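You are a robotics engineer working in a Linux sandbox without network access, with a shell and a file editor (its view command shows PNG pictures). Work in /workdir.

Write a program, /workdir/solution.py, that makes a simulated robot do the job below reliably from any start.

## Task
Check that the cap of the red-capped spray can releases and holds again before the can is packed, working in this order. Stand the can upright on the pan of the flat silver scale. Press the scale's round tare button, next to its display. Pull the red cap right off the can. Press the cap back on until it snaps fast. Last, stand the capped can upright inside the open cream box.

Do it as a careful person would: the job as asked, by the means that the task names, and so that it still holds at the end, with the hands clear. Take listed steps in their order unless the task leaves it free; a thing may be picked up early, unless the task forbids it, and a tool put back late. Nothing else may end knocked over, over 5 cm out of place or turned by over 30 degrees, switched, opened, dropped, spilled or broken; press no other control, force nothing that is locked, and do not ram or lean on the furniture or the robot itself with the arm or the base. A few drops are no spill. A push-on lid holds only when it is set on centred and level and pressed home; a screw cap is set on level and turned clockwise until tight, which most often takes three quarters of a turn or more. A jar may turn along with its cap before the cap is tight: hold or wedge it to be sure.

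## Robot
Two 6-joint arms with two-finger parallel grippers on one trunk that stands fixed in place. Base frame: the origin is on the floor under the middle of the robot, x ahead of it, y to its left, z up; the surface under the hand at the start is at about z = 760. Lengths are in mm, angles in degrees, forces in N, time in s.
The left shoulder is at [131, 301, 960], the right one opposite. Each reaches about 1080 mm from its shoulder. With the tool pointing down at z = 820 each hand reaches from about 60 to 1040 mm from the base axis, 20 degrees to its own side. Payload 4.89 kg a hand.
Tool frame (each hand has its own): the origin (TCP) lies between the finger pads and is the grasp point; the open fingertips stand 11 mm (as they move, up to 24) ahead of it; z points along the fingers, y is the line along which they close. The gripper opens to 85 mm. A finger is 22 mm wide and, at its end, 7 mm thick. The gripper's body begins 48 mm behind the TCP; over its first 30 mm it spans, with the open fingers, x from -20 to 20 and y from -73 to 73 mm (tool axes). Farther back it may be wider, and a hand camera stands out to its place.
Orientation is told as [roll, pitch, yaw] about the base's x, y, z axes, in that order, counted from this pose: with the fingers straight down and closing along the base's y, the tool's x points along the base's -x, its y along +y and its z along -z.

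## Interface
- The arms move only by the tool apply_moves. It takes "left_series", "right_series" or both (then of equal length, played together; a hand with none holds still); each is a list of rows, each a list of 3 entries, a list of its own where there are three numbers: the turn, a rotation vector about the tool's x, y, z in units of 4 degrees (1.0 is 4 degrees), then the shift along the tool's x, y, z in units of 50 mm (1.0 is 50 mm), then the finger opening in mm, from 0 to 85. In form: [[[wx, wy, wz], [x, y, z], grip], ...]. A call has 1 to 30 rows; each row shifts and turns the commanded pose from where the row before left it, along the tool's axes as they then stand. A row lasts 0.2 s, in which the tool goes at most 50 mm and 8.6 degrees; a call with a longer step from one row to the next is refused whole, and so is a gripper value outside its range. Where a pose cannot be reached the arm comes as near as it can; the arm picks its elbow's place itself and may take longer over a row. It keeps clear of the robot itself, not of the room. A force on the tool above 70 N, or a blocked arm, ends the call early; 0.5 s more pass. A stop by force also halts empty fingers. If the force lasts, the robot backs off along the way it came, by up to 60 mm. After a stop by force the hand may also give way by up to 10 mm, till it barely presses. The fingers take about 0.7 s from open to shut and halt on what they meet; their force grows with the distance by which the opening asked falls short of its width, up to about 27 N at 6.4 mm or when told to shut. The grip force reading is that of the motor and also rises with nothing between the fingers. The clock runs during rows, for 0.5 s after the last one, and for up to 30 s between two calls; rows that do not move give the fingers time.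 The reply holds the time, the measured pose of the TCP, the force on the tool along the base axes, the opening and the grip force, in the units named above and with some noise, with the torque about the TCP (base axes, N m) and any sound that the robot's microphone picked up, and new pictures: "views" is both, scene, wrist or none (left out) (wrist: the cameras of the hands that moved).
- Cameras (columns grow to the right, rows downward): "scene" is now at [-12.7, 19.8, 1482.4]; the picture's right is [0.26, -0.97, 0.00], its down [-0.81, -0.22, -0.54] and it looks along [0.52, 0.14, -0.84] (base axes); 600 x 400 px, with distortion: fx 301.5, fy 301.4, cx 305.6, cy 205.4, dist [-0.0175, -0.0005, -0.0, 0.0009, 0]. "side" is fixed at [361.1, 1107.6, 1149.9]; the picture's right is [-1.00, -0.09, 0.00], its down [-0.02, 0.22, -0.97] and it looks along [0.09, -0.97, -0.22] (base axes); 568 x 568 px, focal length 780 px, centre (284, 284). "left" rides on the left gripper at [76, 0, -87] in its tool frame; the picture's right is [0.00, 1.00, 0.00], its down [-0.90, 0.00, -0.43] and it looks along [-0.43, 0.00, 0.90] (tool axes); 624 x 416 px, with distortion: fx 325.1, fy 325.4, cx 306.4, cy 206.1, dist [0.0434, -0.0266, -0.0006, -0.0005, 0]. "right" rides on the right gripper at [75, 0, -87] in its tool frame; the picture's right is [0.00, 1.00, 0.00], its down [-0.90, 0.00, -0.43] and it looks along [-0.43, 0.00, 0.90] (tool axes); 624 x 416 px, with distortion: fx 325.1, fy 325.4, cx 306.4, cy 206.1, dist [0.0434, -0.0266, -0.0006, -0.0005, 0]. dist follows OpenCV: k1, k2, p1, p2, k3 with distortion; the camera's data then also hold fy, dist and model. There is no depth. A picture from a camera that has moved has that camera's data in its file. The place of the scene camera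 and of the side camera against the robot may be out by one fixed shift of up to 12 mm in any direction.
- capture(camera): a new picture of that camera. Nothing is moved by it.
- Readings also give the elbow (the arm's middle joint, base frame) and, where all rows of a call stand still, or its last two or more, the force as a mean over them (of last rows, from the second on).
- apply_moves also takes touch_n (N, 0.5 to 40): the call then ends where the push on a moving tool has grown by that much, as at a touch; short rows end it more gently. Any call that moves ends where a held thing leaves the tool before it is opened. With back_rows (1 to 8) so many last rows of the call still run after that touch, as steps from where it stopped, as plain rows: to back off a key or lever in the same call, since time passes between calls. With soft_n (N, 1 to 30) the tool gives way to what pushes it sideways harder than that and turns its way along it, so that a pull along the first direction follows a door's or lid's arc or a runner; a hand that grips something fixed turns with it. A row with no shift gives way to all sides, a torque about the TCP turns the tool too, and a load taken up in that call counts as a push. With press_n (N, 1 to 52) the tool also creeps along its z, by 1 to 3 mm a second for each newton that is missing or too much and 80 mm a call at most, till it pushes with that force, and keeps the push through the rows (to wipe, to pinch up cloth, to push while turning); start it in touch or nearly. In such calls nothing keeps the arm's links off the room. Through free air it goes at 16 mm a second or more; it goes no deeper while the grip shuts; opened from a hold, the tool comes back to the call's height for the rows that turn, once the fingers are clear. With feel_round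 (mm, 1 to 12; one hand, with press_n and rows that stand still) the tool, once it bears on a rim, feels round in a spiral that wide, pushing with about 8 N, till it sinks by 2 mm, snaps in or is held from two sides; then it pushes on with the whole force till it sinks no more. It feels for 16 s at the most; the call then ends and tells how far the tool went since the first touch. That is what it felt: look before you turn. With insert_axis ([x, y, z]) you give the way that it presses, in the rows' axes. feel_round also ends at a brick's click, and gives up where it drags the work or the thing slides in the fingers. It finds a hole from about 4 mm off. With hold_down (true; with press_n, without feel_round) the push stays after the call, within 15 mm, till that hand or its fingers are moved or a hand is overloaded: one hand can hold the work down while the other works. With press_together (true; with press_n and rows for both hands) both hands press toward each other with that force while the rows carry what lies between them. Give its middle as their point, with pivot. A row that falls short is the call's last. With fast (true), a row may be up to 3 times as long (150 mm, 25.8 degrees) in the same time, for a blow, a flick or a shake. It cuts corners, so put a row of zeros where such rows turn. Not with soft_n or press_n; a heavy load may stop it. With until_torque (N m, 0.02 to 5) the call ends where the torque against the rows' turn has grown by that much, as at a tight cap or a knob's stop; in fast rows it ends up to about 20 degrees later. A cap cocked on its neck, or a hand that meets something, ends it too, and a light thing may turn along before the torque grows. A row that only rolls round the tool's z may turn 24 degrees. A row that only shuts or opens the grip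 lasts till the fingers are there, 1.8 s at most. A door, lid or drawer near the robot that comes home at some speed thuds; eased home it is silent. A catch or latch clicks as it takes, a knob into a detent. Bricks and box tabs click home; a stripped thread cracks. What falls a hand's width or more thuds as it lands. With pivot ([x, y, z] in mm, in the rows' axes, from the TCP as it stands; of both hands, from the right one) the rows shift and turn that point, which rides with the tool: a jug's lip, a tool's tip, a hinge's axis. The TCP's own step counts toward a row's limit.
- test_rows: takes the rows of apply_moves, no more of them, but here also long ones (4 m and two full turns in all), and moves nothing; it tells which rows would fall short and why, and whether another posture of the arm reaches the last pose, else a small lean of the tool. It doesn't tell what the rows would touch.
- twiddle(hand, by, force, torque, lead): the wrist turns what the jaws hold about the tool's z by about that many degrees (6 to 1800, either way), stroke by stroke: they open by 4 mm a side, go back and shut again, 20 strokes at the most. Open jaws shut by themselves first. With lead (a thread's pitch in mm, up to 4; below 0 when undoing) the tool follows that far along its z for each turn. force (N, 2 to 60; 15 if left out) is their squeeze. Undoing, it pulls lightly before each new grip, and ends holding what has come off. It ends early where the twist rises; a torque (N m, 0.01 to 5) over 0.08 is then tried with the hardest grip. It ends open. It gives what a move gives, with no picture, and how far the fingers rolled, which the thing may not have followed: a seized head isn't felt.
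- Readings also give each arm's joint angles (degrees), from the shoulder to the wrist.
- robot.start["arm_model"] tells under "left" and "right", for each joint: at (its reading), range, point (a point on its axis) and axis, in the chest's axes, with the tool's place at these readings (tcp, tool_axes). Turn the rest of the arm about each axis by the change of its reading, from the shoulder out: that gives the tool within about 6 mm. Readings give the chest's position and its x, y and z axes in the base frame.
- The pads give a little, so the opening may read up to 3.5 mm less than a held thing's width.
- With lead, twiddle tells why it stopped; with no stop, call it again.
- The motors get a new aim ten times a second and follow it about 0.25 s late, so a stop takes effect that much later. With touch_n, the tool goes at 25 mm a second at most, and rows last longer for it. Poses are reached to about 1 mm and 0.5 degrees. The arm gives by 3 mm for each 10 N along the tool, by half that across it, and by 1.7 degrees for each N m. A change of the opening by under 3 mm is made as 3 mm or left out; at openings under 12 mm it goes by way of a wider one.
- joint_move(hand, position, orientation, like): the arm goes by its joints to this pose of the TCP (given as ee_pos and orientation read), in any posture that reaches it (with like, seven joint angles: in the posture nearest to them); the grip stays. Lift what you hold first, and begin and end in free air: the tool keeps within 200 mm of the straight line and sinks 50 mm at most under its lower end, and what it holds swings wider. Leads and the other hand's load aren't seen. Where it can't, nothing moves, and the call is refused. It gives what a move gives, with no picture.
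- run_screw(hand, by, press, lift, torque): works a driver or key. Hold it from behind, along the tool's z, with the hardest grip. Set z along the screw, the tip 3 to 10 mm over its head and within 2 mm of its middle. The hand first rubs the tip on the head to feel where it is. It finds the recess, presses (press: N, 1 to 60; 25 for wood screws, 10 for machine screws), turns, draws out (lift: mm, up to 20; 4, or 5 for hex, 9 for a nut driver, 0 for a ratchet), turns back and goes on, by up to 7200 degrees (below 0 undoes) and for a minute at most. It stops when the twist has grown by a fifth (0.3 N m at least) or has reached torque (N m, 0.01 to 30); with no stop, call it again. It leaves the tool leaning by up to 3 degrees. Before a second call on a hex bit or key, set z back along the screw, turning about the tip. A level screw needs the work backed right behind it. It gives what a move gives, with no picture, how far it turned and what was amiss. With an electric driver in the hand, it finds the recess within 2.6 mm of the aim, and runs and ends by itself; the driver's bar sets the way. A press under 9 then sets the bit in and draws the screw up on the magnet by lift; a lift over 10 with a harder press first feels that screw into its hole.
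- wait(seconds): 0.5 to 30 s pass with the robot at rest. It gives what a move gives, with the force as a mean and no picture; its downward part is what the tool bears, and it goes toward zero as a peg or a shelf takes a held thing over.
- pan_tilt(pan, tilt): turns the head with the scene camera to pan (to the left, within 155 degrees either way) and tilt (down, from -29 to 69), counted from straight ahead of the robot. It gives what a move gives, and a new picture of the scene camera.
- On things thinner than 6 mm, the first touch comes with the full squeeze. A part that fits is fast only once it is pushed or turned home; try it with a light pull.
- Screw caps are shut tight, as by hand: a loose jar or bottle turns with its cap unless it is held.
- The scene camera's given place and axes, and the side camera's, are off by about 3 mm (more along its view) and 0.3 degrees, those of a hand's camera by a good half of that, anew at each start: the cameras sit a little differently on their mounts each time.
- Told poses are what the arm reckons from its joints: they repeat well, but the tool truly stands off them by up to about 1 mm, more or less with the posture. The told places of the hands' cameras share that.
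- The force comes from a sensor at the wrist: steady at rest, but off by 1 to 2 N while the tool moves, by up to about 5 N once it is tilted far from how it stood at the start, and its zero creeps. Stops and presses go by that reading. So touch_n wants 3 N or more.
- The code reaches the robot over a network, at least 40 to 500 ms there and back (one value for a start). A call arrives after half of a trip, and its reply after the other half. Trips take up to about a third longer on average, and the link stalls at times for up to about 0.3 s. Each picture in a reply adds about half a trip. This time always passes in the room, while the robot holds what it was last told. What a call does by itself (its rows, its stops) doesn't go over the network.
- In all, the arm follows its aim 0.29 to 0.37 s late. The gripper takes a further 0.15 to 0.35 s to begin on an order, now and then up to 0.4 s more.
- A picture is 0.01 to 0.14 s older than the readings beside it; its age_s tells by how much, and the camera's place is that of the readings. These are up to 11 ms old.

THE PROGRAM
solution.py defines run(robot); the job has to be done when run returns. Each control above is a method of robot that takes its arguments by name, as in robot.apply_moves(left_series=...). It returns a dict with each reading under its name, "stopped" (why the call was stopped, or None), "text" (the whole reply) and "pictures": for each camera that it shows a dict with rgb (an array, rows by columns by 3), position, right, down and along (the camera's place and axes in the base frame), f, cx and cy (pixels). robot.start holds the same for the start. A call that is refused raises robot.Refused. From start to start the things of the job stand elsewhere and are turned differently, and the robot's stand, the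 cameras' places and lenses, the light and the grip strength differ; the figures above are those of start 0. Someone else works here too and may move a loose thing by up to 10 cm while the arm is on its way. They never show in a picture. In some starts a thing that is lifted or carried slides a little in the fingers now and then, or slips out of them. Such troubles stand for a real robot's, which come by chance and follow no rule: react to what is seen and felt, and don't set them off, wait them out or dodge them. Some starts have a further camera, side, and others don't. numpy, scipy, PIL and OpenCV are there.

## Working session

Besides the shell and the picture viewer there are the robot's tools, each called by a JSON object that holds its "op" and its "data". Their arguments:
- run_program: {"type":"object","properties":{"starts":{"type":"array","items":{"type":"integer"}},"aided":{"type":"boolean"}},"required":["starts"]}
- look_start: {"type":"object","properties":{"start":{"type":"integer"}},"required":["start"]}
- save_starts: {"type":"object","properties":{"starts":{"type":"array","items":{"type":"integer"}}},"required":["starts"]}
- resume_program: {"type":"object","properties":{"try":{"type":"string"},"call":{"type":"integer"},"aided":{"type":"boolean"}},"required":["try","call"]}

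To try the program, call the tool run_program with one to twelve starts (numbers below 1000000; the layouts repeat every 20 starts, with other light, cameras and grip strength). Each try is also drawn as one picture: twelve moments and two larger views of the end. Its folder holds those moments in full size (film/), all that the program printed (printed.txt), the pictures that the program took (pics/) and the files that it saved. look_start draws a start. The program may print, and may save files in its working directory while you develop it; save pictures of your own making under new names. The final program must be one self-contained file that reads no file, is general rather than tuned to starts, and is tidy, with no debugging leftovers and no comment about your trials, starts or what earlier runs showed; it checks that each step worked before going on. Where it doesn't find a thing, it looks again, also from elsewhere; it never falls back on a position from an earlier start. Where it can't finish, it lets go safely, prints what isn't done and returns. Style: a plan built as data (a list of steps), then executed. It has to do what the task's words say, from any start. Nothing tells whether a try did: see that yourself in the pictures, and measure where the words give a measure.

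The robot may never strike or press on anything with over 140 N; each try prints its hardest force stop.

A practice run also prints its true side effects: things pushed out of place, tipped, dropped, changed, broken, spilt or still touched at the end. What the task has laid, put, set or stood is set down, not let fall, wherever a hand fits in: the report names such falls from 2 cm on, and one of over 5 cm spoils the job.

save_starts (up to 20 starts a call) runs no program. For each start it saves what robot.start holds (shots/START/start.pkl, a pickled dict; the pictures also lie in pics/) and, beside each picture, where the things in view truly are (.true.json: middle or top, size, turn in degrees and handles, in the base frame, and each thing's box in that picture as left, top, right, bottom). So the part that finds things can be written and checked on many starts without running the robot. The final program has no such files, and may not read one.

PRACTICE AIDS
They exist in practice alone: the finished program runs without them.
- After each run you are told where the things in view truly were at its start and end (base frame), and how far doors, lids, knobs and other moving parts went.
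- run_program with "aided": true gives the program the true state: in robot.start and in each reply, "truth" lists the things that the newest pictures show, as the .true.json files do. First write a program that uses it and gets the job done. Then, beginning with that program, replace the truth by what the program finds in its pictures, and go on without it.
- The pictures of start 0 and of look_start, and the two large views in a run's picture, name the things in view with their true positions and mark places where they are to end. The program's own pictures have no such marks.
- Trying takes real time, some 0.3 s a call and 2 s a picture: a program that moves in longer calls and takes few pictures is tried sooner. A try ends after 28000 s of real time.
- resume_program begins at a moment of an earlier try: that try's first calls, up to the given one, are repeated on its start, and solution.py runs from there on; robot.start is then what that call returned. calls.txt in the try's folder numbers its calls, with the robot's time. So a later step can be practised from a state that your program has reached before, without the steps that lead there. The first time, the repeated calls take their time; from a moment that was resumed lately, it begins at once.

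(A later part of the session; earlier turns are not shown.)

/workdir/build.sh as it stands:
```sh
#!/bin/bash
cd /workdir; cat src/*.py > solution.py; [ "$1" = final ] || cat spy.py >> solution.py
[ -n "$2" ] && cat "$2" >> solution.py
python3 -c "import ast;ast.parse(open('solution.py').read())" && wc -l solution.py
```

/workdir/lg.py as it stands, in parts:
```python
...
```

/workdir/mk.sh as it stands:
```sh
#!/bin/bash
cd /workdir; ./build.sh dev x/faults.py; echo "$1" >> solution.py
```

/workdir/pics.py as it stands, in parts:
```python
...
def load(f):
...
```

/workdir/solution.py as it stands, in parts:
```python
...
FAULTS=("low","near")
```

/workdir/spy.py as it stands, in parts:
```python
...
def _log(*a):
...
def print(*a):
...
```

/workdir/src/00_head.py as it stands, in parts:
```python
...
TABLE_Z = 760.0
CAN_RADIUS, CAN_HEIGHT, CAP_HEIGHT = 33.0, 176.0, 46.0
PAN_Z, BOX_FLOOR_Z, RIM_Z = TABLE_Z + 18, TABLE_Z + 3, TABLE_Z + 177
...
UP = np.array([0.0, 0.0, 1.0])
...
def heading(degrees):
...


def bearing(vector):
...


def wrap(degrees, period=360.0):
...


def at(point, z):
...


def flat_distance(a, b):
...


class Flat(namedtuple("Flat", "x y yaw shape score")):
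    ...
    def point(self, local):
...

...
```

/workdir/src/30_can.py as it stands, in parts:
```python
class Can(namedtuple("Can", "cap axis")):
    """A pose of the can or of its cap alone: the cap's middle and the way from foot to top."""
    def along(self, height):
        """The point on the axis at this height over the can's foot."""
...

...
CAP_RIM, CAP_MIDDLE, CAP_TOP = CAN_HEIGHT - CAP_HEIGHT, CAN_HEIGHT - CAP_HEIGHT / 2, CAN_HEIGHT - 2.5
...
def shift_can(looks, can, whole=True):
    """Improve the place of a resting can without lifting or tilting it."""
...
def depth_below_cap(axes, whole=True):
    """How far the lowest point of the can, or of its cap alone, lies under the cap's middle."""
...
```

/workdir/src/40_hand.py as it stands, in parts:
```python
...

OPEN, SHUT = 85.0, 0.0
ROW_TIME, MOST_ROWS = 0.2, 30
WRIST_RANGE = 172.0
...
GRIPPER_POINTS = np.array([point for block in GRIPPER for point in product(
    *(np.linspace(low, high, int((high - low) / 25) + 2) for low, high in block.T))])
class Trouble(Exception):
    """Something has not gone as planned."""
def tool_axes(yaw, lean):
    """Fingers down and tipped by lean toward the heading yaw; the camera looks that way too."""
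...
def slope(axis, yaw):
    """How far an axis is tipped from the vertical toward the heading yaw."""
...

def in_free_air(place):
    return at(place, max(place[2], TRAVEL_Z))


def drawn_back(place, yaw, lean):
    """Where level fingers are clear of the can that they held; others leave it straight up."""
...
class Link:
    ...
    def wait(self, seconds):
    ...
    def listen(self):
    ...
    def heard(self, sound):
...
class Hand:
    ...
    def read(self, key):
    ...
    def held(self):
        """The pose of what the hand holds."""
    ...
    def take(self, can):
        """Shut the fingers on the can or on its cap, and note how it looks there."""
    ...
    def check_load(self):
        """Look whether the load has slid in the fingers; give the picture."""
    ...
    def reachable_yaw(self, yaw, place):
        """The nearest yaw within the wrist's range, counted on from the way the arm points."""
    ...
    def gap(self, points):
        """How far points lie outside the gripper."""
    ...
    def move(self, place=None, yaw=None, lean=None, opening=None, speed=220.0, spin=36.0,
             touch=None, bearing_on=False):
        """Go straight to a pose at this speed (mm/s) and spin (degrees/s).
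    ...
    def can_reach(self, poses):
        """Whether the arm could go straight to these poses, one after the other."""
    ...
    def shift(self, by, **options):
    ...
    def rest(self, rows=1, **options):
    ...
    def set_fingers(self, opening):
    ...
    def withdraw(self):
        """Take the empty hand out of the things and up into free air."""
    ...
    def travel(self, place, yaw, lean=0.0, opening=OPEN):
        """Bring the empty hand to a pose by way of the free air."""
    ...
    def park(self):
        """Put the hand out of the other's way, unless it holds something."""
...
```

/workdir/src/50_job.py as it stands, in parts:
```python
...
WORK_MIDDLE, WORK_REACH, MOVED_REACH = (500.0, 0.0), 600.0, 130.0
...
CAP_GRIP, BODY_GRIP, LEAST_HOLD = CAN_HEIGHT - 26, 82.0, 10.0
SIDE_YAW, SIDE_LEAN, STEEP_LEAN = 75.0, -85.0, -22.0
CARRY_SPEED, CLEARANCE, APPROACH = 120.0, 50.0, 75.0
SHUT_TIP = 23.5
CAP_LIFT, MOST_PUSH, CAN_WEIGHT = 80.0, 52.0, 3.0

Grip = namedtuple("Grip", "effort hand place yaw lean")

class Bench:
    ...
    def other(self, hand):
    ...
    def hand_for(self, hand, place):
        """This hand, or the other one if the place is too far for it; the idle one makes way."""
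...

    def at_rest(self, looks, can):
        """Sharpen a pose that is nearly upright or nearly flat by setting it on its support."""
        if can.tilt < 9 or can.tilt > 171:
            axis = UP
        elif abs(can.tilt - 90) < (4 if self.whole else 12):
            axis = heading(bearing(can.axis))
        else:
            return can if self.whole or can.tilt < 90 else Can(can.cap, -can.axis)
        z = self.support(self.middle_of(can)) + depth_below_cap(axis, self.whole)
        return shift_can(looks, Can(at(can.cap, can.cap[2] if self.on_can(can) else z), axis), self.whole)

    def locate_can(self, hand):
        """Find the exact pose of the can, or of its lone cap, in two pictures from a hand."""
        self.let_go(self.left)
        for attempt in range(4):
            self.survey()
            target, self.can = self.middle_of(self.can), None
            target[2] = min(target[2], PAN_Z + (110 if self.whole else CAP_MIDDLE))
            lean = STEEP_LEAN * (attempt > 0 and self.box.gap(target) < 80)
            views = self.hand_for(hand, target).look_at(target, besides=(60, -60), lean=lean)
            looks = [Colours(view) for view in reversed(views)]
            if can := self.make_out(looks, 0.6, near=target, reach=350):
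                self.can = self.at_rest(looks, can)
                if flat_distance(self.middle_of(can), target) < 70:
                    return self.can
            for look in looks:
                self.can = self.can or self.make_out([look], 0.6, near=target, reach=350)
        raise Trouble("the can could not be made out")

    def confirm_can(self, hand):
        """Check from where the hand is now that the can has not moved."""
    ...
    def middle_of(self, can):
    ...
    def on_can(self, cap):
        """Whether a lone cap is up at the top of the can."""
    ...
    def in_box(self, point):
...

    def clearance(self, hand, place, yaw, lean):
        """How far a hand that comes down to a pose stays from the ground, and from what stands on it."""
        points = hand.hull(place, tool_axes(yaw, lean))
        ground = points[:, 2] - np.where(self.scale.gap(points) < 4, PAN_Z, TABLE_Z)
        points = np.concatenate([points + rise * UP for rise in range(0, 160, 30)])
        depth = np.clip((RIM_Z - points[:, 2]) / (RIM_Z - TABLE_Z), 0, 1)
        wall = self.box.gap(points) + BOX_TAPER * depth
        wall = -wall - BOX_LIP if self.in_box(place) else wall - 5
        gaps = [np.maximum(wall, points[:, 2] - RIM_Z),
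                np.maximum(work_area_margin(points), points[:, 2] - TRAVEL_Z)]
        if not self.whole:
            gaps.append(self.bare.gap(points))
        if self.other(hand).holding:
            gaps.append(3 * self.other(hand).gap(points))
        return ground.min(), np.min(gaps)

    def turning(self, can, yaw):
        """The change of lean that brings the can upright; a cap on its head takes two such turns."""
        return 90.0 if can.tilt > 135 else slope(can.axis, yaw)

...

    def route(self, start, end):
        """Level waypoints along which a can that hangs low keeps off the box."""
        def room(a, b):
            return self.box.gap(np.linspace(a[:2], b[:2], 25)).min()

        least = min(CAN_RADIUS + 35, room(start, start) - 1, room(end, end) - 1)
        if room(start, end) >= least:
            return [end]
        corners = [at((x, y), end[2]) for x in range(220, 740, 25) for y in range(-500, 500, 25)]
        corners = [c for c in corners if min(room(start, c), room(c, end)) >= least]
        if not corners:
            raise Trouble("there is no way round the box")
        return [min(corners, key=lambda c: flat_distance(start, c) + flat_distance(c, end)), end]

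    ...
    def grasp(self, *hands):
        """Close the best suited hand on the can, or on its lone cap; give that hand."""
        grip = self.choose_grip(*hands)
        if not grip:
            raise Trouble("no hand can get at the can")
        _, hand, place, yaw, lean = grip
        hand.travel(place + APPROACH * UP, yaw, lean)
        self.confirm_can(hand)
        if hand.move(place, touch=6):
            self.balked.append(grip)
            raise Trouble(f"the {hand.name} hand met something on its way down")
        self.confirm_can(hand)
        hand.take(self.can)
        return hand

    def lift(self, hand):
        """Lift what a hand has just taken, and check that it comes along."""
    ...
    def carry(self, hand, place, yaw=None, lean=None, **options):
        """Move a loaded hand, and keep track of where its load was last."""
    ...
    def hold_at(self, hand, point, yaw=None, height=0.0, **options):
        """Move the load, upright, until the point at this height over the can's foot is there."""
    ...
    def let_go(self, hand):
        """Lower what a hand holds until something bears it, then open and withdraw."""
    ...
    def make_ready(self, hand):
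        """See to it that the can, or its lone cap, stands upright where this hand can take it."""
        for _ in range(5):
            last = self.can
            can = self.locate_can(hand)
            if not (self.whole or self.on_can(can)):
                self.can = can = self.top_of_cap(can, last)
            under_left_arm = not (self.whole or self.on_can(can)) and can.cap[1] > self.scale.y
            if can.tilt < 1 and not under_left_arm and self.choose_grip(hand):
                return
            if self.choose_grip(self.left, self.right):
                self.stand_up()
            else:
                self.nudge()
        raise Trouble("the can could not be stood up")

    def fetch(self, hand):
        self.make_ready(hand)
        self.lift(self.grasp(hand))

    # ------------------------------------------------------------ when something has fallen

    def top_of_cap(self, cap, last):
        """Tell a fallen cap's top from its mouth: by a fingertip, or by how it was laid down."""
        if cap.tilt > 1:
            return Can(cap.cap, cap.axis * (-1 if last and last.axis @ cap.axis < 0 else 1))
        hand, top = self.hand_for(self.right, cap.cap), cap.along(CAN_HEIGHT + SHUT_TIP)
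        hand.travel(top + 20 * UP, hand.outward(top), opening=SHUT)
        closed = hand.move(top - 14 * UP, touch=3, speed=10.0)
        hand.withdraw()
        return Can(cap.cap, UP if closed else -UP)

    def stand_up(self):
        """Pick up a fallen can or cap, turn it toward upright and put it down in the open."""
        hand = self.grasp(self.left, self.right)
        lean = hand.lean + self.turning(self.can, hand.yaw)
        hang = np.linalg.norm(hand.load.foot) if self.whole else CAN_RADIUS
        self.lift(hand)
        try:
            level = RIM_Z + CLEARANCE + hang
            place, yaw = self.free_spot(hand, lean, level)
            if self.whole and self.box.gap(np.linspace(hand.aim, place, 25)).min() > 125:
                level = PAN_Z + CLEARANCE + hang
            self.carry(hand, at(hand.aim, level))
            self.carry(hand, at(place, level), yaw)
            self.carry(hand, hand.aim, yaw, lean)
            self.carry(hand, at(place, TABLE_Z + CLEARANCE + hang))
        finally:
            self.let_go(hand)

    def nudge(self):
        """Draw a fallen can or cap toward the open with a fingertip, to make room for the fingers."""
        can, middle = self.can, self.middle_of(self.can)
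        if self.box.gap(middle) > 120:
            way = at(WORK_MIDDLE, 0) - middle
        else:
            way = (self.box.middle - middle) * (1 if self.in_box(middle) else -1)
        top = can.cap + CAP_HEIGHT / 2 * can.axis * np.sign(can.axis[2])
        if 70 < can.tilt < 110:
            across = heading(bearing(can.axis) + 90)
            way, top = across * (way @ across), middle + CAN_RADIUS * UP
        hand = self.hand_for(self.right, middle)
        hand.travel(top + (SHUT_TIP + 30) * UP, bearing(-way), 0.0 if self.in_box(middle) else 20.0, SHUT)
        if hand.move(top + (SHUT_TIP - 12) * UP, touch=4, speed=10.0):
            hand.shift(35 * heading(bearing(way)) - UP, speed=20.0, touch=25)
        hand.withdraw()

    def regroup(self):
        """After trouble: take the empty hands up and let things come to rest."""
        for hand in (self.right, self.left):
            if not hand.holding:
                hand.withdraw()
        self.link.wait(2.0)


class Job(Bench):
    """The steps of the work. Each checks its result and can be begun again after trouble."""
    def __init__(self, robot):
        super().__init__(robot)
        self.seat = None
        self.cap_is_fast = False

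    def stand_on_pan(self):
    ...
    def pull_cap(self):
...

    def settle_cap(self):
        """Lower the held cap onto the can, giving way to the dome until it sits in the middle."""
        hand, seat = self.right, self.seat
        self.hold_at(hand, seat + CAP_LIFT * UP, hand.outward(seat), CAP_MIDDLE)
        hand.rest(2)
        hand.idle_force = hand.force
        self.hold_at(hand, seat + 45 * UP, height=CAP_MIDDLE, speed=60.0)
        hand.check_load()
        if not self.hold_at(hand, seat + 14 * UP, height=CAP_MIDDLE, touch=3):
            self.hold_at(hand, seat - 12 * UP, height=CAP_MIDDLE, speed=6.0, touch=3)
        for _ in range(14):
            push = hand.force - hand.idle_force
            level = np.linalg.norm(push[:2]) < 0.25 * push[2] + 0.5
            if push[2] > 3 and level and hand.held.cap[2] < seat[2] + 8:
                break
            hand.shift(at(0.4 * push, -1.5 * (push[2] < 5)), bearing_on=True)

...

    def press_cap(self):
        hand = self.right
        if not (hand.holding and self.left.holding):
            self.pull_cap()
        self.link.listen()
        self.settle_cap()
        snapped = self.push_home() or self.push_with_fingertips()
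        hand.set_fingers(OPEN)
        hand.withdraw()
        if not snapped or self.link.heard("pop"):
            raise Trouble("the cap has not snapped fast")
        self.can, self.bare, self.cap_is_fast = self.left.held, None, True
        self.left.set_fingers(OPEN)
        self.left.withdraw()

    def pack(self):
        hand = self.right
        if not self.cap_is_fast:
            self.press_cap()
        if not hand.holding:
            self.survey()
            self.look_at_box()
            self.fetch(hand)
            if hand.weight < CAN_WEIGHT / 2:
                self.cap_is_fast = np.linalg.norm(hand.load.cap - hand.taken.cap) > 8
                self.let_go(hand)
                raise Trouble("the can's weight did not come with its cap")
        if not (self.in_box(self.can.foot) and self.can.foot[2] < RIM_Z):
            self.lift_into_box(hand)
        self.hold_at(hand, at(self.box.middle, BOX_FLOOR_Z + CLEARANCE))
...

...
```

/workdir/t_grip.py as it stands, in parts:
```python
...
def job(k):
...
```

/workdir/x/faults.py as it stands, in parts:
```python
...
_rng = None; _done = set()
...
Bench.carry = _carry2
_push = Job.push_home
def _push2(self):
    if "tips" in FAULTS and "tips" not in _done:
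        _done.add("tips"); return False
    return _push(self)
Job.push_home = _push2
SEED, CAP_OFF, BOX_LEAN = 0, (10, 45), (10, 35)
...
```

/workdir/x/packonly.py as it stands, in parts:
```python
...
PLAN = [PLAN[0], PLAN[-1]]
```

View /workdir/runs/020_start13/film.png

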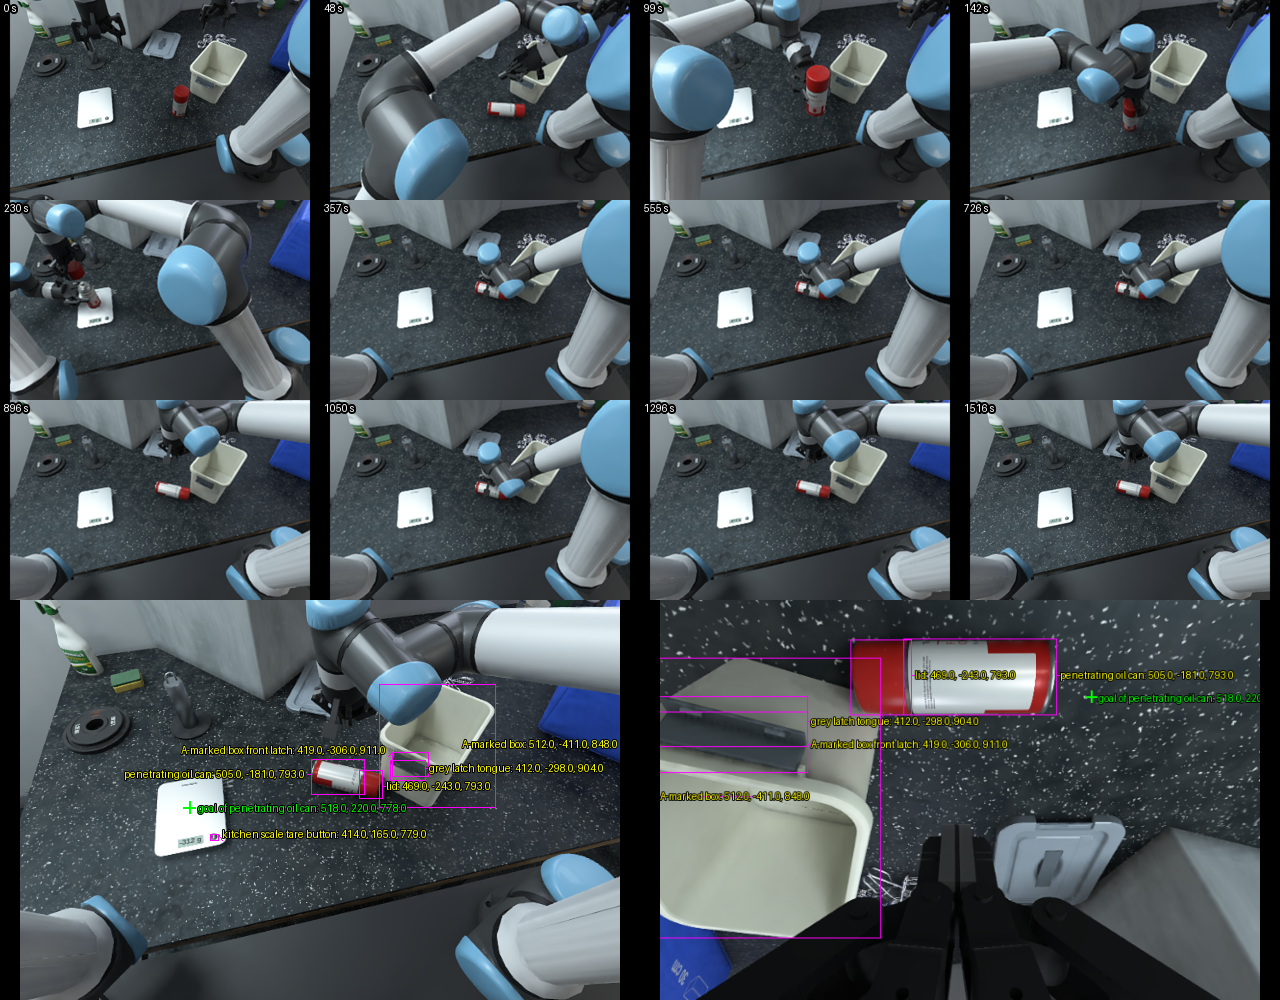

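```bash
cd /workdir && python3 ev.py 020 | cut -c1-500; python3 lg.py 020_start19 20 75 260 | grep -v -E 'test . |refine_can|>picture|look_at>|park>' | cut -c1-240 | head -24; echo; n=$(grep -B1 'FAULT near' runs/020_start19/log.txt | head -1 | cut -d' ' -f1); grep -n -E 'STOP|stopped in row [0-9]+ \(\w+ hand\): the (arm|force on the tool passed)' runs/020_start19/log.txt | cut -c1-250
```

```text
020_start13 calls 764 FAIL boxes  [20] FAULT low [380.0, -183.0, 968.0] 72 46; [25] stand the can on the scale's pan: dropped on purpose; [54] l slid -37 in stand_on_pan>fetch>make_ready>stand_up; [54] l gap 65.4->61.6; [58] stand the can on the scale's pan: the left arm was stopped; [160] FAULT near [513.0, -155.0, 968.0] 58 44; [165] stand the can in the box: dropped on purpose; [224] stand the can in the box: the can could not be stood up; [278] stand the can in the box: the can could not be 
020_start16 calls 237 OK boxes  [20] FAULT low [300.0, 185.0, 968.0] -157 50; [25] stand the can on the scale's pan: dropped on purpose; [157] FAULT near [529.0, 146.0, 969.0] -142 43; [164] stand the can in the box: dropped on purpose
020_start19 calls 1117 FAIL boxes {'[514.0, -200.0]', '[515.0, -198.0]', '[521.0, -188.0]', '[521.0, -187.0]', '[516.0, -198.0]', '[515.0, -199.0]'} [20] FAULT low [281.0, -149.0, 968.0] 58 52; [27] stand the can on the scale's pan: dropped on purpose; [41] stand the can on the scale's pan: the right hand fell short of its aim; [67] l slid -5 in stand_on_pan>fetch>make_ready>stand_up; [171] FAULT near [521.0, 70.0, 969.0] 149 53; [176] stand the can in the box: dropped on purpose; [192] stand th
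020_start4 calls 203 OK boxes  [20] FAULT low [330.0, 66.0, 968.0] 55 50; [25] stand the can on the scale's pan: dropped on purpose; [157] FAULT near [551.0, 97.0, 968.0] 66 48; [162] stand the can in the box: dropped on purpose
020_start5 calls 202 FAIL boxes  [19] stand the can on the scale's pan: the left hand lost what it held; [39] FAULT low [540.0, 93.0, 968.0] -116 49; [44] stand the can on the scale's pan: dropped on purpose; [110] l slid -51 in stand_on_pan>fetch>make_ready>stand_up; [110] l gap 65.6->64.0; [135] stand the can on the scale's pan: the can did not come to rest where it should; [142] stand the can on the scale's pan: the can did not come to rest where it should; [149] stand the can on the scale's 
!! FAULT low [281,-149,968] 58 52
23 appl l stand_on_pan>hold_at t50 [281.5,-149.1,968.3] [0.1,-46.7,162.1] F [1.8,-0.6,-3.3] g 65.9 23.4 || can [232,-134,921] 47 lid [283,-149,970] 47 box [521,-188] 133.0
24 appl l stand_on_pan>hold_at t52 [281.6,-149.3,967.8] [0.2,-52,146.3] F [1.9,0.2,-3.1] g 65.9 23.6 || can [235,-119,925] 52 lid [283,-150,970] 52 box [521,-188] 133.0
25 appl l hold_at>set_fingers t54 [281.5,-149.4,967.6] [0.1,-52,146.3] F [1.5,-0.3,-0.3] g 72.0 0.1 heard: thud,thud || can [292,-153,793] 90 lid [353,-192,793] 90 box [521,-188] 133.0
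26 appl l hold_at>withdraw t56 [281.1,-147.9,1030.3] [-0.1,-51.4,146.5] F [2,0.2,-0.1] g 72.0 0.0 
27 appl l hold_at>set_fingers t58 [281,-148.2,1030.5] [-0.1,-51.5,146.5] F [1.8,0.1,-0.5] g 0.0 17.7 
!! stand the can on the scale's pan: dropped on purpose
28 wait l regroup t61 [281.1,-148.2,1030.5] [-0.1,-51.5,146.5] F [1.9,-0.1,-0.6] g 0.0 17.9 
29 appl l look_at_scale>travel t68 [408.8,205.4,1029.9] [-0.1,-1.6,-6.3] F [-0.4,-0.5,0] g 84.8 0.1 
30 appl l look_at_scale>travel t69 [412.9,217.1,1029.5] [-0.1,0.1,0.6] F [-0.1,-0.2,0] g 84.8 0.0 
   = find_scale Flat(500.5,217.3,0.4 s0.97)
   = find_can Can[353.8,-191.1,796.2] ax[0.85,-0.52,0.04] [[0.87,0.94],[0.71,0.96]]
38 appl r nudge>travel t92 [291.5,-154,1030.6] [0.1,-20,58.3] F [0.6,-0.3,0.2] g 0.0 19.0 
39 appl r nudge>travel t94 [292.7,-154.8,879.5] [0.2,-20,58.3] F [0.6,-0.2,0.3] g 0.0 19.5 
40 appl r make_ready>nudge t98 [293.8,-154.6,852.2] [-0.3,-20.1,58.4] F [0.5,-0.7,0.8] g 0.0 19.7 TOUCH || can [291,-154,793] 90 lid [352,-193,793] 90 box [521,-188] 133.0
41 appl r make_ready>nudge t101 [282.8,-171.7,851.3] [0.2,-20,58.3] F [1,0.4,0.5] g 0.0 19.4 || can [291,-155,793] 90 lid [352,-194,793] 90 box [521,-188] 133.0
!! stand the can on the scale's pan: the right hand fell short of its aim
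42 appl r regroup>withdraw t103 [282.1,-172.2,1029.9] [0.2,-20,58.3] F [0.2,-0.4,-0.3] g 0.0 19.9 
43 wait r regroup t106 [282.3,-172.1,1029.9] [0.2,-20,58.3] F [0.1,-0.6,-0.1] g 0.0 19.5 
45 appl l look_at_scale>travel t112 [414.3,216.1,1030.1] [0.2,0.1,0.6] F [0,0.1,-0.1] g 84.8 0.1 
   = find_scale Flat(499.9,217.3,0.4 s0.96)
   = find_can Can[350.2,-195.9,793.2] ax[0.86,-0.51,0.04] [[0.83,0.94],[0.62,0.97]]
54 appl l grasp>travel t130 [289.4,-158.8,1029.4] [-0.1,-5.1,149] F [0.1,0,0.1] g 84.8 0.0 
55 appl l grasp>travel t132 [288.7,-158.9,868.7] [-0.1,-5,149] F [0.1,-0.3,0.4] g 84.8 0.1 

250:192 appl r pack>fetch>make_ready>nudge>travel t447 [500.0, -35.5, 955.3] [-0.3, -20.3, -108.7] F [-0.8, 0.3, 0.1] g 0.0 15.1 stopped in row 5 (right hand): the force on the tool passed its limit at 70 N (the readings are from after the stop); the
376:283 appl r pack>fetch>make_ready>nudge>travel t646 [500.6, -35.2, 952.4] [0.1, -20.1, -109.2] F [-0.5, 0.2, -0.5] g 9.6 1.2 stopped in row 5 (right hand): the force on the tool passed its limit at 70 N (the readings are from after the stop); the 
593:441 appl r pack>fetch>make_ready>nudge>travel t1023 [499.1, -36.1, 952.7] [0.0, -20.4, -108.8] F [-1.3, 0.1, -0.2] g 0.0 7.5 stopped in row 5 (right hand): the force on the tool passed its limit at 70 N (the readings are from after the stop); the
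```

```bash
cd /workdir && rm -rf src_v2 && cp -r src src_v2 && python3 - <<'E'
p='src/50_job.py'; s=open(p).read()
def between(a,b,new):
    global s
    i=s.index(a); j=s.index(b,i); s=s[:i]+new+s[j:]
def sub(a,b):
    global s
    assert s.count(a)==1,(a,s.count(a)); s=s.replace(a,b)

sub('Grip = namedtuple("Grip", "effort hand place yaw lean")','Grip = namedtuple("Grip", "effort hand place yaw lean end_lean")')
between('    def at_rest(self','    def locate_can','''    def at_rest(self, looks, can):
        """Sharpen a pose that is nearly upright or nearly flat by setting it on its support."""
        support = self.support(self.middle_of(can))
        sunk = can.cap[2] - depth_below_cap(can.axis, self.whole) < support - 4
        if can.tilt < 9 or can.tilt > 171:
            axis = UP
        elif abs(can.tilt - 90) < (4 if self.whole and not sunk else 12):
            axis = heading(bearing(can.axis))
        else:
            return can if self.whole or can.tilt < 90 else Can(can.cap, -can.axis)
        z = can.cap[2] if self.on_can(can) else support + depth_below_cap(axis, self.whole)
        return shift_can(looks, Can(at(can.cap, z), axis), self.whole)

''')
sub('''    def clearance(self, hand, place, yaw, lean):
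        """How far a hand that comes down to a pose stays from the ground, and from what stands on it."""''','''    def clearance(self, hand, place, yaw, lean, way_out=UP):
        """How far a hand that comes down to a pose stays from the ground, and from what stands on it."""''')
sub("points + rise * UP for rise","points + rise * way_out for rise")
between('    def turning(self','    def route(self','''    def end_leans(self, yaw, lean):
        """The leans at which a hand could put down what it takes with this one, each with its cost.

        Best it then stands; else it lies in a better place. A cap on its head takes two turns.
        """
        can = self.can
        swing = 90.0 if can.tilt > 135 else slope(can.axis, yaw)
        standing, lying = lean + swing, lean + swing - 90 * np.sign(swing)
        if (-25 if can.tilt < 25 else SIDE_LEAN - 3 if self.whole else -70) <= standing <= 35:
            yield standing, abs(standing) / 20
        elif 25 < can.tilt < 135 and abs(lying) <= 25:
            yield lying, 70.0

    def grips(self, hand):
        """The ways in which a hand has room to take the can, or its lone cap."""
        can = self.can
        tipped = np.hypot(*can.axis[:2]) * (3 < can.tilt < 177)
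        outward = hand.outward(can.cap)
        yaws = bearing(can.axis) + np.array([0, 180]) if tipped else outward + np.arange(-165, 166, 15)
        if not self.whole:
            heights = CAP_GRIP, CAP_MIDDLE, CAP_MIDDLE + 3
        else:
            heights = (BODY_GRIP, 60, 100, 120, CAP_GRIP) if tipped else (CAP_GRIP,)
        for yaw, lean, height in product(yaws, range(-70, 36, 5), heights):
            for end_lean, cost in self.end_leans(yaw, lean):
                place = can.along(height)
                ground, room = self.clearance(hand, place, yaw, lean)
                room -= 10 * sum(abs(wrap(yaw - balked.yaw, 180)) < 20 for balked in self.balked
                                 if flat_distance(balked.place, place) < 15)
                own = can.gap(place + GRIPPER_POINTS @ tool_axes(yaw, lean).T, self.whole).min()
                strain = max(hand.strain(point, yaw, lean) for point in (place, in_free_air(place)))
                if not self.whole and can.tilt < 3:
                    strain += hand.strain(in_free_air(self.bare.cap), hand.outward(self.bare.cap), lean)
                if min(ground, own - 3, room + 4) > 0 and strain < 28:
                    cost += abs(height - heights[0]) * (0.1 + tipped / 3)
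                    cost += abs(wrap(yaw - outward)) / 20 + abs(lean) / 8
                    yield Grip(cost + strain + max(35 - room, 0) + max(6 - ground, 0),
                               hand, place, yaw, lean, end_lean)

    def free_spot(self, hand, lean, hang):
        """A place in the open for both hands to reach, and a yaw to put the load down there.

        The hand takes this lean just above the place, turned away from its own forearm.
        """
        def poses(place, yaw):
            over, back = at(place, PAN_Z + CLEARANCE + hang), drawn_back(place, yaw, lean)
            return [(at(place, RIM_Z + CLEARANCE + hang), yaw, hand.lean), (over, yaw, hand.lean),
                    (over, yaw, lean), (place, yaw, lean), (back, yaw, lean), (in_free_air(back), yaw, lean)]

        def merit(option):
            place, way = option[0], poses(*option)
            room = min(self.box.gap(place) - hang, self.scale.gap(place) - 30, 70,
                       *(self.clearance(hand, *pose)[1] for pose in way[3:5]))
            return (room - 2 * max(hand.strain(*pose) for pose in way)
                    - self.other(hand).strain(place, 0.0) - flat_distance(place, hand.aim) / 30)

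        cap, axis = np.array(hand.load) @ tool_axes(0.0, lean).T
        z = TABLE_Z + depth_below_cap(axis, self.whole) - cap[2]
        places = [np.array([x, y, z]) for x in range(280, 690, 40) for y in range(-280, int(self.scale.y), 40)]
        options = [(place, hand.outward(place) + hand.side * swing) for place in places
                   if min(self.box.gap(place), self.scale.gap(place)) > 45 for swing in (35, 55, 75)]
        for option in sorted(options, key=merit, reverse=True)[:20]:
            if hand.can_reach(poses(*option)):
                return option
        raise Trouble("there is no room to stand the can up")

''')
sub('''        """Close the best suited hand on the can, or on its lone cap; give that hand."""''','''        """Close the best suited hand on the can, or on its lone cap; give the grip."""''')
sub("        _, hand, place, yaw, lean = grip\n        hand.travel(place + APPROACH * UP, yaw, lean)\n        self.confirm_can(hand)\n        if hand.move(place, touch=6):",
    "        hand = grip.hand\n        hand.travel(grip.place + APPROACH * UP, grip.yaw, grip.lean)\n        self.confirm_can(hand)\n        if hand.move(grip.place, touch=6):")
sub("        hand.take(self.can)\n        return hand\n","        hand.take(self.can)\n        return grip\n")
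sub("        for _ in range(5):\n            last = self.can","        for _ in range(6):\n            last = self.can")
between('    def fetch(self','    # ------------------------------------------------------------ when something','''    def fetch(self, hand):
        """Lift the can by its cap. A cap that comes without the can's weight is pressed on again."""
        self.make_ready(hand)
        self.grasp(hand)
        seat = hand.held.cap
        self.lift(hand)
        if hand.weight < CAN_WEIGHT / 2:
            self.recap(hand, seat)
            raise Trouble("the cap was loose")

    # ------------------------------------------------------------ putting the cap on

    def settle_cap(self, hand, seat):
        """Lower the held cap onto the can, giving way to the dome until it sits in the middle."""
        self.hold_at(hand, seat + CAP_LIFT * UP, hand.outward(seat), CAP_MIDDLE)
        hand.rest(2)
        hand.idle_force = hand.force
        self.hold_at(hand, seat + 45 * UP, height=CAP_MIDDLE, speed=60.0)
        hand.check_load()
        if not self.hold_at(hand, seat + 14 * UP, height=CAP_MIDDLE, touch=3):
            self.hold_at(hand, seat - 12 * UP, height=CAP_MIDDLE, speed=6.0, touch=3)
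        for _ in range(14):
            push = hand.force - hand.idle_force
            centred = np.linalg.norm(push[:2]) < 0.25 * push[2] + 0.5
            if push[2] > 3 and centred and hand.held.cap[2] < seat[2] + 8:
                break
            hand.shift(at(0.4 * push, -1.5 * (push[2] < 5)), bearing_on=True)

    def push_home(self, hand):
        """Push ever harder until the cap snaps or the fingers slide; tell whether it snapped."""
        start = hand.place
        for _ in range(16):
            if self.link.heard("snap") or -hand.weight > MOST_PUSH - 5 or hand.place[2] < start[2] - 6:
                break
            hand.shift(-3 * UP, bearing_on=True)
        hand.move(hand.place, bearing_on=True)
        return self.link.heard("snap")

    def push_with_fingertips(self, hand, seat):
        """Press on the cap's top, for a cap that needs more than the grip can give."""
        top = hand.tips_at(seat + CAP_HEIGHT / 2 * UP, hand.yaw, hand.lean)
        hand.set_fingers(OPEN)
        hand.move(top + 20 * UP, speed=80.0)
        hand.set_fingers(SHUT)
        hand.move(top - 12 * UP, speed=8.0, touch=4)
        snapped = hand.place[2] < top[2] + 9 and self.push_home(hand)
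        hand.withdraw()
        return snapped

    def recap(self, hand, seat):
        """Press the held cap on at its seat and let go; tell whether it snapped and stayed."""
        self.link.listen()
        self.settle_cap(hand, seat)
        snapped = self.push_home(hand) or self.push_with_fingertips(hand, seat)
        hand.set_fingers(OPEN)
        hand.withdraw()
        return snapped and not self.link.heard("pop")

''')
sub('''        hand, top = self.hand_for(self.right, cap.cap), cap.along(CAN_HEIGHT + SHUT_TIP)
''','''        hand, top = self.hand_for(self.right, cap.cap), cap.along(CAN_HEIGHT + SHUT_TIP)
''')
between('    def stand_up(self','    def regroup(self','''    def stand_up(self):
        """Pick up a fallen can or cap, turn it toward upright and put it down in the open."""
        grip = self.grasp(self.left, self.right)
        hand = grip.hand
        hang = max(np.linalg.norm(hand.load.foot), np.linalg.norm(hand.load.cap)) if self.whole else 40.0
        self.lift(hand)
        try:
            place, yaw = self.free_spot(hand, grip.end_lean, hang)
            low, high = PAN_Z + CLEARANCE + hang, RIM_Z + CLEARANCE + hang
            in_the_open = self.whole and self.box.gap(np.linspace(hand.aim, place, 25)).min() > hang + 40
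            level = low if in_the_open else high
            self.carry(hand, at(hand.aim, level))
            self.carry(hand, at(place, level), yaw)
            if not self.carry(hand, at(place, low), touch=6):
                self.carry(hand, hand.aim, yaw, grip.end_lean)
        finally:
            self.let_go(hand)

    def nudge(self):
        """Roll a fallen can or cap toward the open with the fingertips, to make room for a grip."""
        can, middle = self.can, self.middle_of(self.can)
        if self.box.gap(middle) > 120:
            way = at(WORK_MIDDLE, 0) - middle
        else:
            way = (self.box.middle - middle) * (1 if self.in_box(middle) else -3)
        tops = [can.cap + CAP_HEIGHT / 2 * can.axis * np.sign(can.axis[2])]
        if 70 < can.tilt < 110:
            across = heading(bearing(can.axis) + 90)
            way = across * (way @ across)
            tops = [can.along(height) + CAN_RADIUS * UP
                    for height in ((BODY_GRIP, 50, 115) if self.whole else (CAP_MIDDLE,))]
        yaw, stroke = bearing(-way), min(2 * np.hypot(*way[:2]), 60.0) * heading(bearing(way))

        def merit(option):
            hand, top, lean = option
            place, way_out = hand.tips_at(top + 14 * heading(yaw), yaw, lean), -tool_axes(yaw, lean)[:, 2]
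            return min(min(self.clearance(hand, point, yaw, lean, way_out)[1], 15)
                       - hand.strain(point, yaw, lean) for point in (place, place + stroke)) - lean / 20

        hand, top, lean = max(product((self.left, self.right), tops, range(0, 41, 10)), key=merit)
        place, way_out = hand.tips_at(top + 14 * heading(yaw), yaw, lean), -tool_axes(yaw, lean)[:, 2]
        self.other(hand).park()
        hand.travel(place + 170 * way_out, yaw, lean, SHUT)
        if (not hand.move(place + 14 * way_out, touch=4)
                and hand.move(place + 14 * (way_out - 2 * UP), touch=4, speed=8.0)):
            hand.shift(stroke - 2.5 * UP, speed=15.0, touch=25)
        hand.move(hand.aim + 30 * UP, touch=6)
        hand.move(hand.aim + 140 * way_out, speed=80.0)

''')
sub('''        self.seat = None
        self.cap_is_fast = False
''','''        self.seat = None
''')
between("    def settle_cap(self):","    def pack(self):",'''    def press_cap(self):
        if not (self.right.holding and self.left.holding):
            self.pull_cap()
        if not self.recap(self.right, self.seat):
            raise Trouble("the cap has not snapped fast")
        self.can, self.bare = self.left.held, None
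        self.left.set_fingers(OPEN)
        self.left.withdraw()

''')
sub('''        if not self.cap_is_fast:
            self.press_cap()
''','')
sub('''            if hand.weight < CAN_WEIGHT / 2:
                self.cap_is_fast = np.linalg.norm(hand.load.cap - hand.taken.cap) > 8
                self.let_go(hand)
                raise Trouble("the can's weight did not come with its cap")
''','')
sub("SHUT_TIP = 23.5\n","")
open(p,'w').write(s)

p='src/40_hand.py'; s=open(p).read()
sub("OPEN, SHUT = 85.0, 0.0\n","OPEN, SHUT, SHUT_TIP = 85.0, 0.0, 23.5\n")
sub('''def in_free_air(place):''','''def tips_at(point, yaw, lean):
    """Where a hand has to be for the tips of its shut fingers to be at a point."""
    return point - SHUT_TIP * tool_axes(yaw, lean)[:, 2]


def in_free_air(place):''')
open(p,'w').write(s)
p='src/50_job.py'; s=open(p).read(); s=s.replace("hand.tips_at(","tips_at("); open(p,'w').write(s)
p='x/faults.py'; s=open(p).read()
s=s.replace('''_push = Job.push_home
def _push2(self):''','''_push = Job.push_home
def _push2(self, hand):''').replace("return _push(self)","return _push(self, hand)")
open(p,'w').write(s)
E
./build.sh final
cat > t_lie.py <<'E'
from t_grip import *
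import collections
rng=np.random.default_rng(1); C=collections.Counter()
for k in range(0,20,2):
    j=job(k)
    for n in range(14):
        while True:
            inside=n<4
            p=j.box.point(rng.uniform(-1,1,2)*((60,50) if inside else (230,190))); a=heading(rng.uniform(0,360))
            pts=p+np.linspace(-88,88,9)[:,None]*a; g=j.box.gap(pts)
            if inside and g[1:-1].max()<-57 and g.max()<-30 or not inside and g[1:-1].min()>10 and g.min()>-15 and 200<p[0]<750 and p[1]>j.box.y-50 and j.scale.gap(pts).min()>20: break
        j.can=Can(at(p+65*a,793+3*inside),a)
        g=[x for h in (j.left,j.right) for x in j.grips(h)]
        b=min(g,key=lambda x:x.effort+20*(x.hand is j.right)) if g else None
        C[(inside, 'none' if not b else 'stand' if abs(b.end_lean-b.lean)>45 else 'lay')]+=1
print(C)
E
time python3 t_lie.py
```

```text
1480 solution.py
Counter({(False, 'stand'): 80, (True, 'stand'): 26, (False, 'none'): 13, (True, 'lay'): 9, (False, 'lay'): 7, (True, 'none'): 5})
real	0m54.314s
user	0m53.904s
sys	0m0.202s
```

```bash
cd /workdir && cat x/packonly.py; cat >> x/faults.py <<'E'
_lib = Job.lift_into_box
def _lib2(self, hand):
    if "wall" in FAULTS and "wall" not in _done:
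        global _rng
        if _rng is None: _rng = np.random.default_rng(int(abs(self.box.x * 1000 + self.scale.y * 77)) + SEED)
        _done.add("wall")
        for _ in range(300):
            side = _rng.integers(4) * 90; n = heading(self.box.yaw + side)
            p = self.box.middle + n * ((138 if side % 180 == 0 else 98) + 105) + _rng.uniform(-50, 50) * heading(self.box.yaw + side + 90)
            yaw = self.box.yaw + side + _rng.choice([-90, 90]) + _rng.uniform(-15, 15)
            q = at(p + 62 * heading(yaw), 835); yaw = hand.reachable_yaw(yaw, q)
            if self.scale.gap(p) > 70 and 250 < p[0] < 700 and abs(p[1]) < 350 and hand.strain(q, yaw, -72) == 0 and min(self.clearance(hand, q, yaw, -72)) > 3 and hand.can_reach([(at(q, 1140), yaw, 0), (at(q, 1140), yaw, -72), (q, yaw, -72)]): break
        else:
            _log("!! no wall fault"); return _lib(self, hand)
        _log("!! FAULT wall", np.round(p).tolist(), round(yaw))
        hand.move(at(hand.aim, 1140)); hand.move(at(q, 1140), yaw); hand.move(lean=-72); hand.move(q); self.can = hand.held
        hand.set_fingers(OPEN); hand.withdraw(); self.link.wait(2)
        can = self.locate_can(hand); m = self.middle_of(can)
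        yaw = bearing(-n); t = tips_at(at(m + 60 * n, 790), yaw, 20)
        hand.travel(t, yaw, 20, SHUT); hand.shift(-n * (self.box.gap(m) + 5), speed=90.0); hand.shift(30 * n + 30 * UP); hand.withdraw()
        raise Trouble("rolled on purpose")
    return _lib(self, hand)
Job.lift_into_box = _lib2
PACK_ONLY = [PLAN[0], PLAN[-1]._replace(tries=4)]
E
./mk.sh 'FAULTS=("wall",); PLAN=PACK_ONLY'
```

```text
_init = Job.__init__
def _init2(self, robot):
    _init(self, robot); self.cap_is_fast = True
    self.right.opening = SHUT
Job.__init__ = _init2
PLAN = [PLAN[0], PLAN[-1]]
1598 solution.py
```

{"op": "run_program", "data": {"starts": [13,2,9], "aided": true}}

```text
start 13: the program ran to its end; ended at 190 s after 111 calls; force stops 0; side effects: lubricant tipped; picture: runs/021_start13/film.png
truly, at the start (base frame, mm): penetrating oil can middle [379.0, -183.0, 841.0], turned 157.0 degrees; kitchen scale pan top [518.0, 220.0, 778.0], turned -90.0 degrees; kitchen scale tare button middle [414.0, 165.0, 779.0], slid to -0.0 (shut 0.0, open 2.0); A-marked box top [512.0, -411.0, 763.0], turned -49.0 degrees; A-marked box rear latch middle [605.0, -516.0, 911.0], turned to 165.0 degrees (shut 0.0, open 165.0); grey latch tongue middle [612.0, -524.0, 904.0], turned to 0.0 degrees (shut 0.0, open 20.0); A-marked box front latch middle [419.0, -306.0, 911.0], turned to 165.0 degrees (shut 0.0, open 165.0); grey latch tongue middle [412.0, -298.0, 904.0], turned to 0.0 degrees (shut 0.0, open 20.0); A-marked box middle [512.0, -411.0, 848.0], turned -49.0 degrees; lid middle [379.0, -183.0, 913.0], turned 157.0 degrees; kitchen scale middle [500.0, 220.0, 769.0], turned -90.0 degrees; collar grip middle [846.0, -512.0, 802.0], turned to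 -0.0 degrees (shut 0.0, open 40.0); collar grip middle [831.0, -483.0, 775.0], turned to -0.0 degrees (shut 0.0, open 40.0); spring collar middle [826.0, -520.0, 791.0], turned 163.0 degrees; spring collar middle [827.0, -507.0, 771.0], turned -134.0 degrees
truly, at the end (base frame, mm): penetrating oil can middle [432.0, -281.0, 793.0], turned -48.0 degrees; kitchen scale pan top [518.0, 220.0, 778.0], turned -90.0 degrees; kitchen scale tare button middle [414.0, 165.0, 779.0], slid to -0.0 (shut 0.0, open 2.0); A-marked box top [513.0, -412.0, 763.0], turned -48.0 degrees; A-marked box front latch middle [419.0, -308.0, 911.0], turned to 165.0 degrees (shut 0.0, open 165.0); grey latch tongue middle [413.0, -300.0, 904.0], turned to 0.0 degrees (shut 0.0, open 20.0); A-marked box middle [513.0, -412.0, 848.0], turned -48.0 degrees; A-marked box rear latch middle [607.0, -517.0, 911.0], turned to 165.0 degrees (shut 0.0, open 165.0); grey latch tongue middle [613.0, -524.0, 904.0], turned to 0.0 degrees (shut 0.0, open 20.0); lid middle [486.0, -233.0, 793.0], turned -48.0 degrees
truly, parts that move: kitchen scale tare button slides from 0 (shut) to 2 (open) mm: -0 at the start, -0 to -0 on the way, -0 at the end; A-marked box rear latch turns from 0 (shut) to 165 (open) degrees: 165 at the start, 165 to 165 on the way, 165 at the end; grey latch tongue turns from 0 (shut) to 20 (open) degrees: 0 at the start, 0 to 0 on the way, 0 at the end; A-marked box front latch turns from 0 (shut) to 165 (open) degrees: 165 at the start, 165 to 165 on the way, 165 at the end; grey latch tongue turns from 0 (shut) to 20 (open) degrees: 0 at the start, 0 to 0 on the way, 0 at the end; collar grip turns from 0 (shut) to 40 (open) degrees: -0 at the start, -0 to -0 on the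 way, -0 at the end; collar grip turns from 0 (shut) to 40 (open) degrees: -0 at the start, -0 to -0 on the way, -0 at the end; grey latch tongue turns from 0 (shut) to 20 (open) degrees: 0 at the start, 0 to 0 on the way, 0 at the end
stand the can in the box: rolled on purpose
stand the can in the box: the can could not be made out
stand the can in the box: the can could not be made out
stand the can in the box: the can could not be made out
Not done: stand the can in the box

start 2: the program ran to its end; ended at 84 s after 42 calls; force stops 0; side effects: none; picture: runs/021_start2/film.png
truly, at the start (base frame, mm): penetrating oil can middle [426.0, -62.0, 841.0], turned 4.0 degrees; kitchen scale pan top [518.0, 270.0, 778.0], turned -90.0 degrees; kitchen scale tare button middle [414.0, 215.0, 779.0], slid to -0.0 (shut 0.0, open 2.0); A-marked box top [531.0, -390.0, 763.0], turned 98.0 degrees; A-marked box rear latch middle [511.0, -251.0, 911.0], turned to 165.0 degrees (shut 0.0, open 165.0); grey latch tongue middle [509.0, -241.0, 904.0], turned to 0.0 degrees (shut 0.0, open 20.0); lid middle [426.0, -62.0, 913.0], turned 4.0 degrees; A-marked box middle [531.0, -390.0, 848.0], turned 98.0 degrees; kitchen scale middle [500.0, 270.0, 769.0], turned -90.0 degrees; A-marked box front latch middle [551.0, -529.0, 911.0], turned to 165.0 degrees (shut 0.0, open 165.0); grey latch tongue middle [553.0, -539.0, 904.0], turned to 0.0 degrees (shut 0.0, open 20.0); grey strap end middle [877.0, -156.0, 771.0], turned to -0.0 degrees (shut 0.0, open 33.0); loading pin middle [840.0, 270.0, 855.0], turned -70.0 degrees; A-marked box lid handle middle [912.0, -176.0, 771.0], slid to -0.0 (shut 0.0, open 22.0); A-marked box lid middle [912.0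, -176.0, 768.0], turned -30.0 degrees; collar grip middle [831.0, -433.0, 775.0], turned to -0.0 degrees (shut 0.0, open 40.0)
truly, at the end (base frame, mm): penetrating oil can middle [531.0, -389.0, 844.0], turned -33.0 degrees; kitchen scale pan top [518.0, 270.0, 778.0], turned -90.0 degrees; kitchen scale tare button middle [414.0, 215.0, 779.0], slid to -0.0 (shut 0.0, open 2.0); A-marked box front latch middle [551.0, -529.0, 911.0], turned to 165.0 degrees (shut 0.0, open 165.0); grey latch tongue middle [553.0, -539.0, 904.0], turned to 0.0 degrees (shut 0.0, open 20.0); lid middle [531.0, -389.0, 916.0], turned -33.0 degrees; A-marked box middle [531.0, -390.0, 848.0], turned 98.0 degrees; A-marked box rear latch middle [511.0, -251.0, 911.0], turned to 165.0 degrees (shut 0.0, open 165.0); grey latch tongue middle [509.0, -241.0, 904.0], turned to 0.0 degrees (shut 0.0, open 20.0)
truly, parts that move: kitchen scale tare button slides from 0 (shut) to 2 (open) mm: -0 at the start, -0 to -0 on the way, -0 at the end; A-marked box rear latch turns from 0 (shut) to 165 (open) degrees: 165 at the start, 165 to 165 on the way, 165 at the end; grey latch tongue turns from 0 (shut) to 20 (open) degrees: 0 at the start, 0 to 0 on the way, 0 at the end; A-marked box front latch turns from 0 (shut) to 165 (open) degrees: 165 at the start, 165 to 165 on the way, 165 at the end; grey latch tongue turns from 0 (shut) to 20 (open) degrees: 0 at the start, 0 to 0 on the way, 0 at the end; grey strap end turns from 0 (shut) to 33 (open) degrees: -0 at the start, -0 to -0 on the way, -0 at the end; A-marked box lid handle slides from 0 (shut) to 22 (open) mm: -0 at the start, -0 to -0 on the way, -0 at the end; collar grip turns from 0 (shut) to 40 (open) degrees: -0 at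 the start, -0 to -0 on the way, -0 at the end
Done: the capped can stands in the box.

start 9: the program ran to its end; ended at 87 s after 42 calls; force stops 0; side effects: none; picture: runs/021_start9/film.png
truly, at the start (base frame, mm): penetrating oil can middle [461.0, 63.0, 841.0], turned 117.0 degrees; kitchen scale pan top [518.0, 220.0, 778.0], turned -90.0 degrees; kitchen scale tare button middle [414.0, 165.0, 779.0], slid to -0.0 (shut 0.0, open 2.0); A-marked box top [545.0, -404.0, 763.0], turned -90.0 degrees; A-marked box front latch middle [544.0, -263.0, 911.0], turned to 165.0 degrees (shut 0.0, open 165.0); grey latch tongue middle [544.0, -254.0, 904.0], turned to 0.0 degrees (shut 0.0, open 20.0); lid middle [461.0, 63.0, 913.0], turned 117.0 degrees; A-marked box middle [545.0, -404.0, 848.0], turned -90.0 degrees; kitchen scale middle [500.0, 220.0, 769.0], turned -90.0 degrees; loading pin middle [840.0, 220.0, 855.0], turned -70.0 degrees; grey strap end middle [877.0, -206.0, 771.0], turned to -0.0 degrees (shut 0.0, open 33.0); A-marked box lid handle middle [912.0, -226.0, 771.0], slid to -0.0 (shut 0.0, open 22.0); A-marked box lid middle [912.0, -226.0, 768.0], turned -30.0 degrees
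truly, at the end (base frame, mm): penetrating oil can middle [543.0, -402.0, 844.0], turned 67.0 degrees; kitchen scale pan top [518.0, 220.0, 778.0], turned -90.0 degrees; kitchen scale tare button middle [414.0, 165.0, 779.0], slid to -0.0 (shut 0.0, open 2.0); A-marked box rear latch middle [546.0, -545.0, 911.0], turned to 165.0 degrees (shut 0.0, open 165.0); grey latch tongue middle [546.0, -554.0, 904.0], turned to 0.0 degrees (shut 0.0, open 20.0); lid middle [543.0, -402.0, 916.0], turned 67.0 degrees; A-marked box middle [545.0, -404.0, 848.0], turned -90.0 degrees; A-marked box front latch middle [544.0, -263.0, 911.0], turned to 165.0 degrees (shut 0.0, open 165.0); grey latch tongue middle [544.0, -254.0, 904.0], turned to 0.0 degrees (shut 0.0, open 20.0)
truly, parts that move: kitchen scale tare button slides from 0 (shut) to 2 (open) mm: -0 at the start, -0 to -0 on the way, -0 at the end; A-marked box front latch turns from 0 (shut) to 165 (open) degrees: 165 at the start, 165 to 165 on the way, 165 at the end; grey latch tongue turns from 0 (shut) to 20 (open) degrees: 0 at the start, 0 to 0 on the way, 0 at the end; grey strap end turns from 0 (shut) to 33 (open) degrees: -0 at the start, -0 to -0 on the way, -0 at the end; A-marked box lid handle slides from 0 (shut) to 22 (open) mm: -0 at the start, -0 to -0 on the way, -0 at the end; A-marked box rear latch turns from 0 (shut) to 165 (open) degrees: 165 at the start, 165 to 165 on the way, 165 at the end; grey latch tongue turns from 0 (shut) to 20 (open) degrees: 0 at the start, 0 to 0 on the way, 0 at the end; grey latch tongue turns from 0 (shut) to 20 (open) degrees: 0 at the start, 0 to 0 on the way, 0 at the end
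Done: the capped can stands in the box.
```

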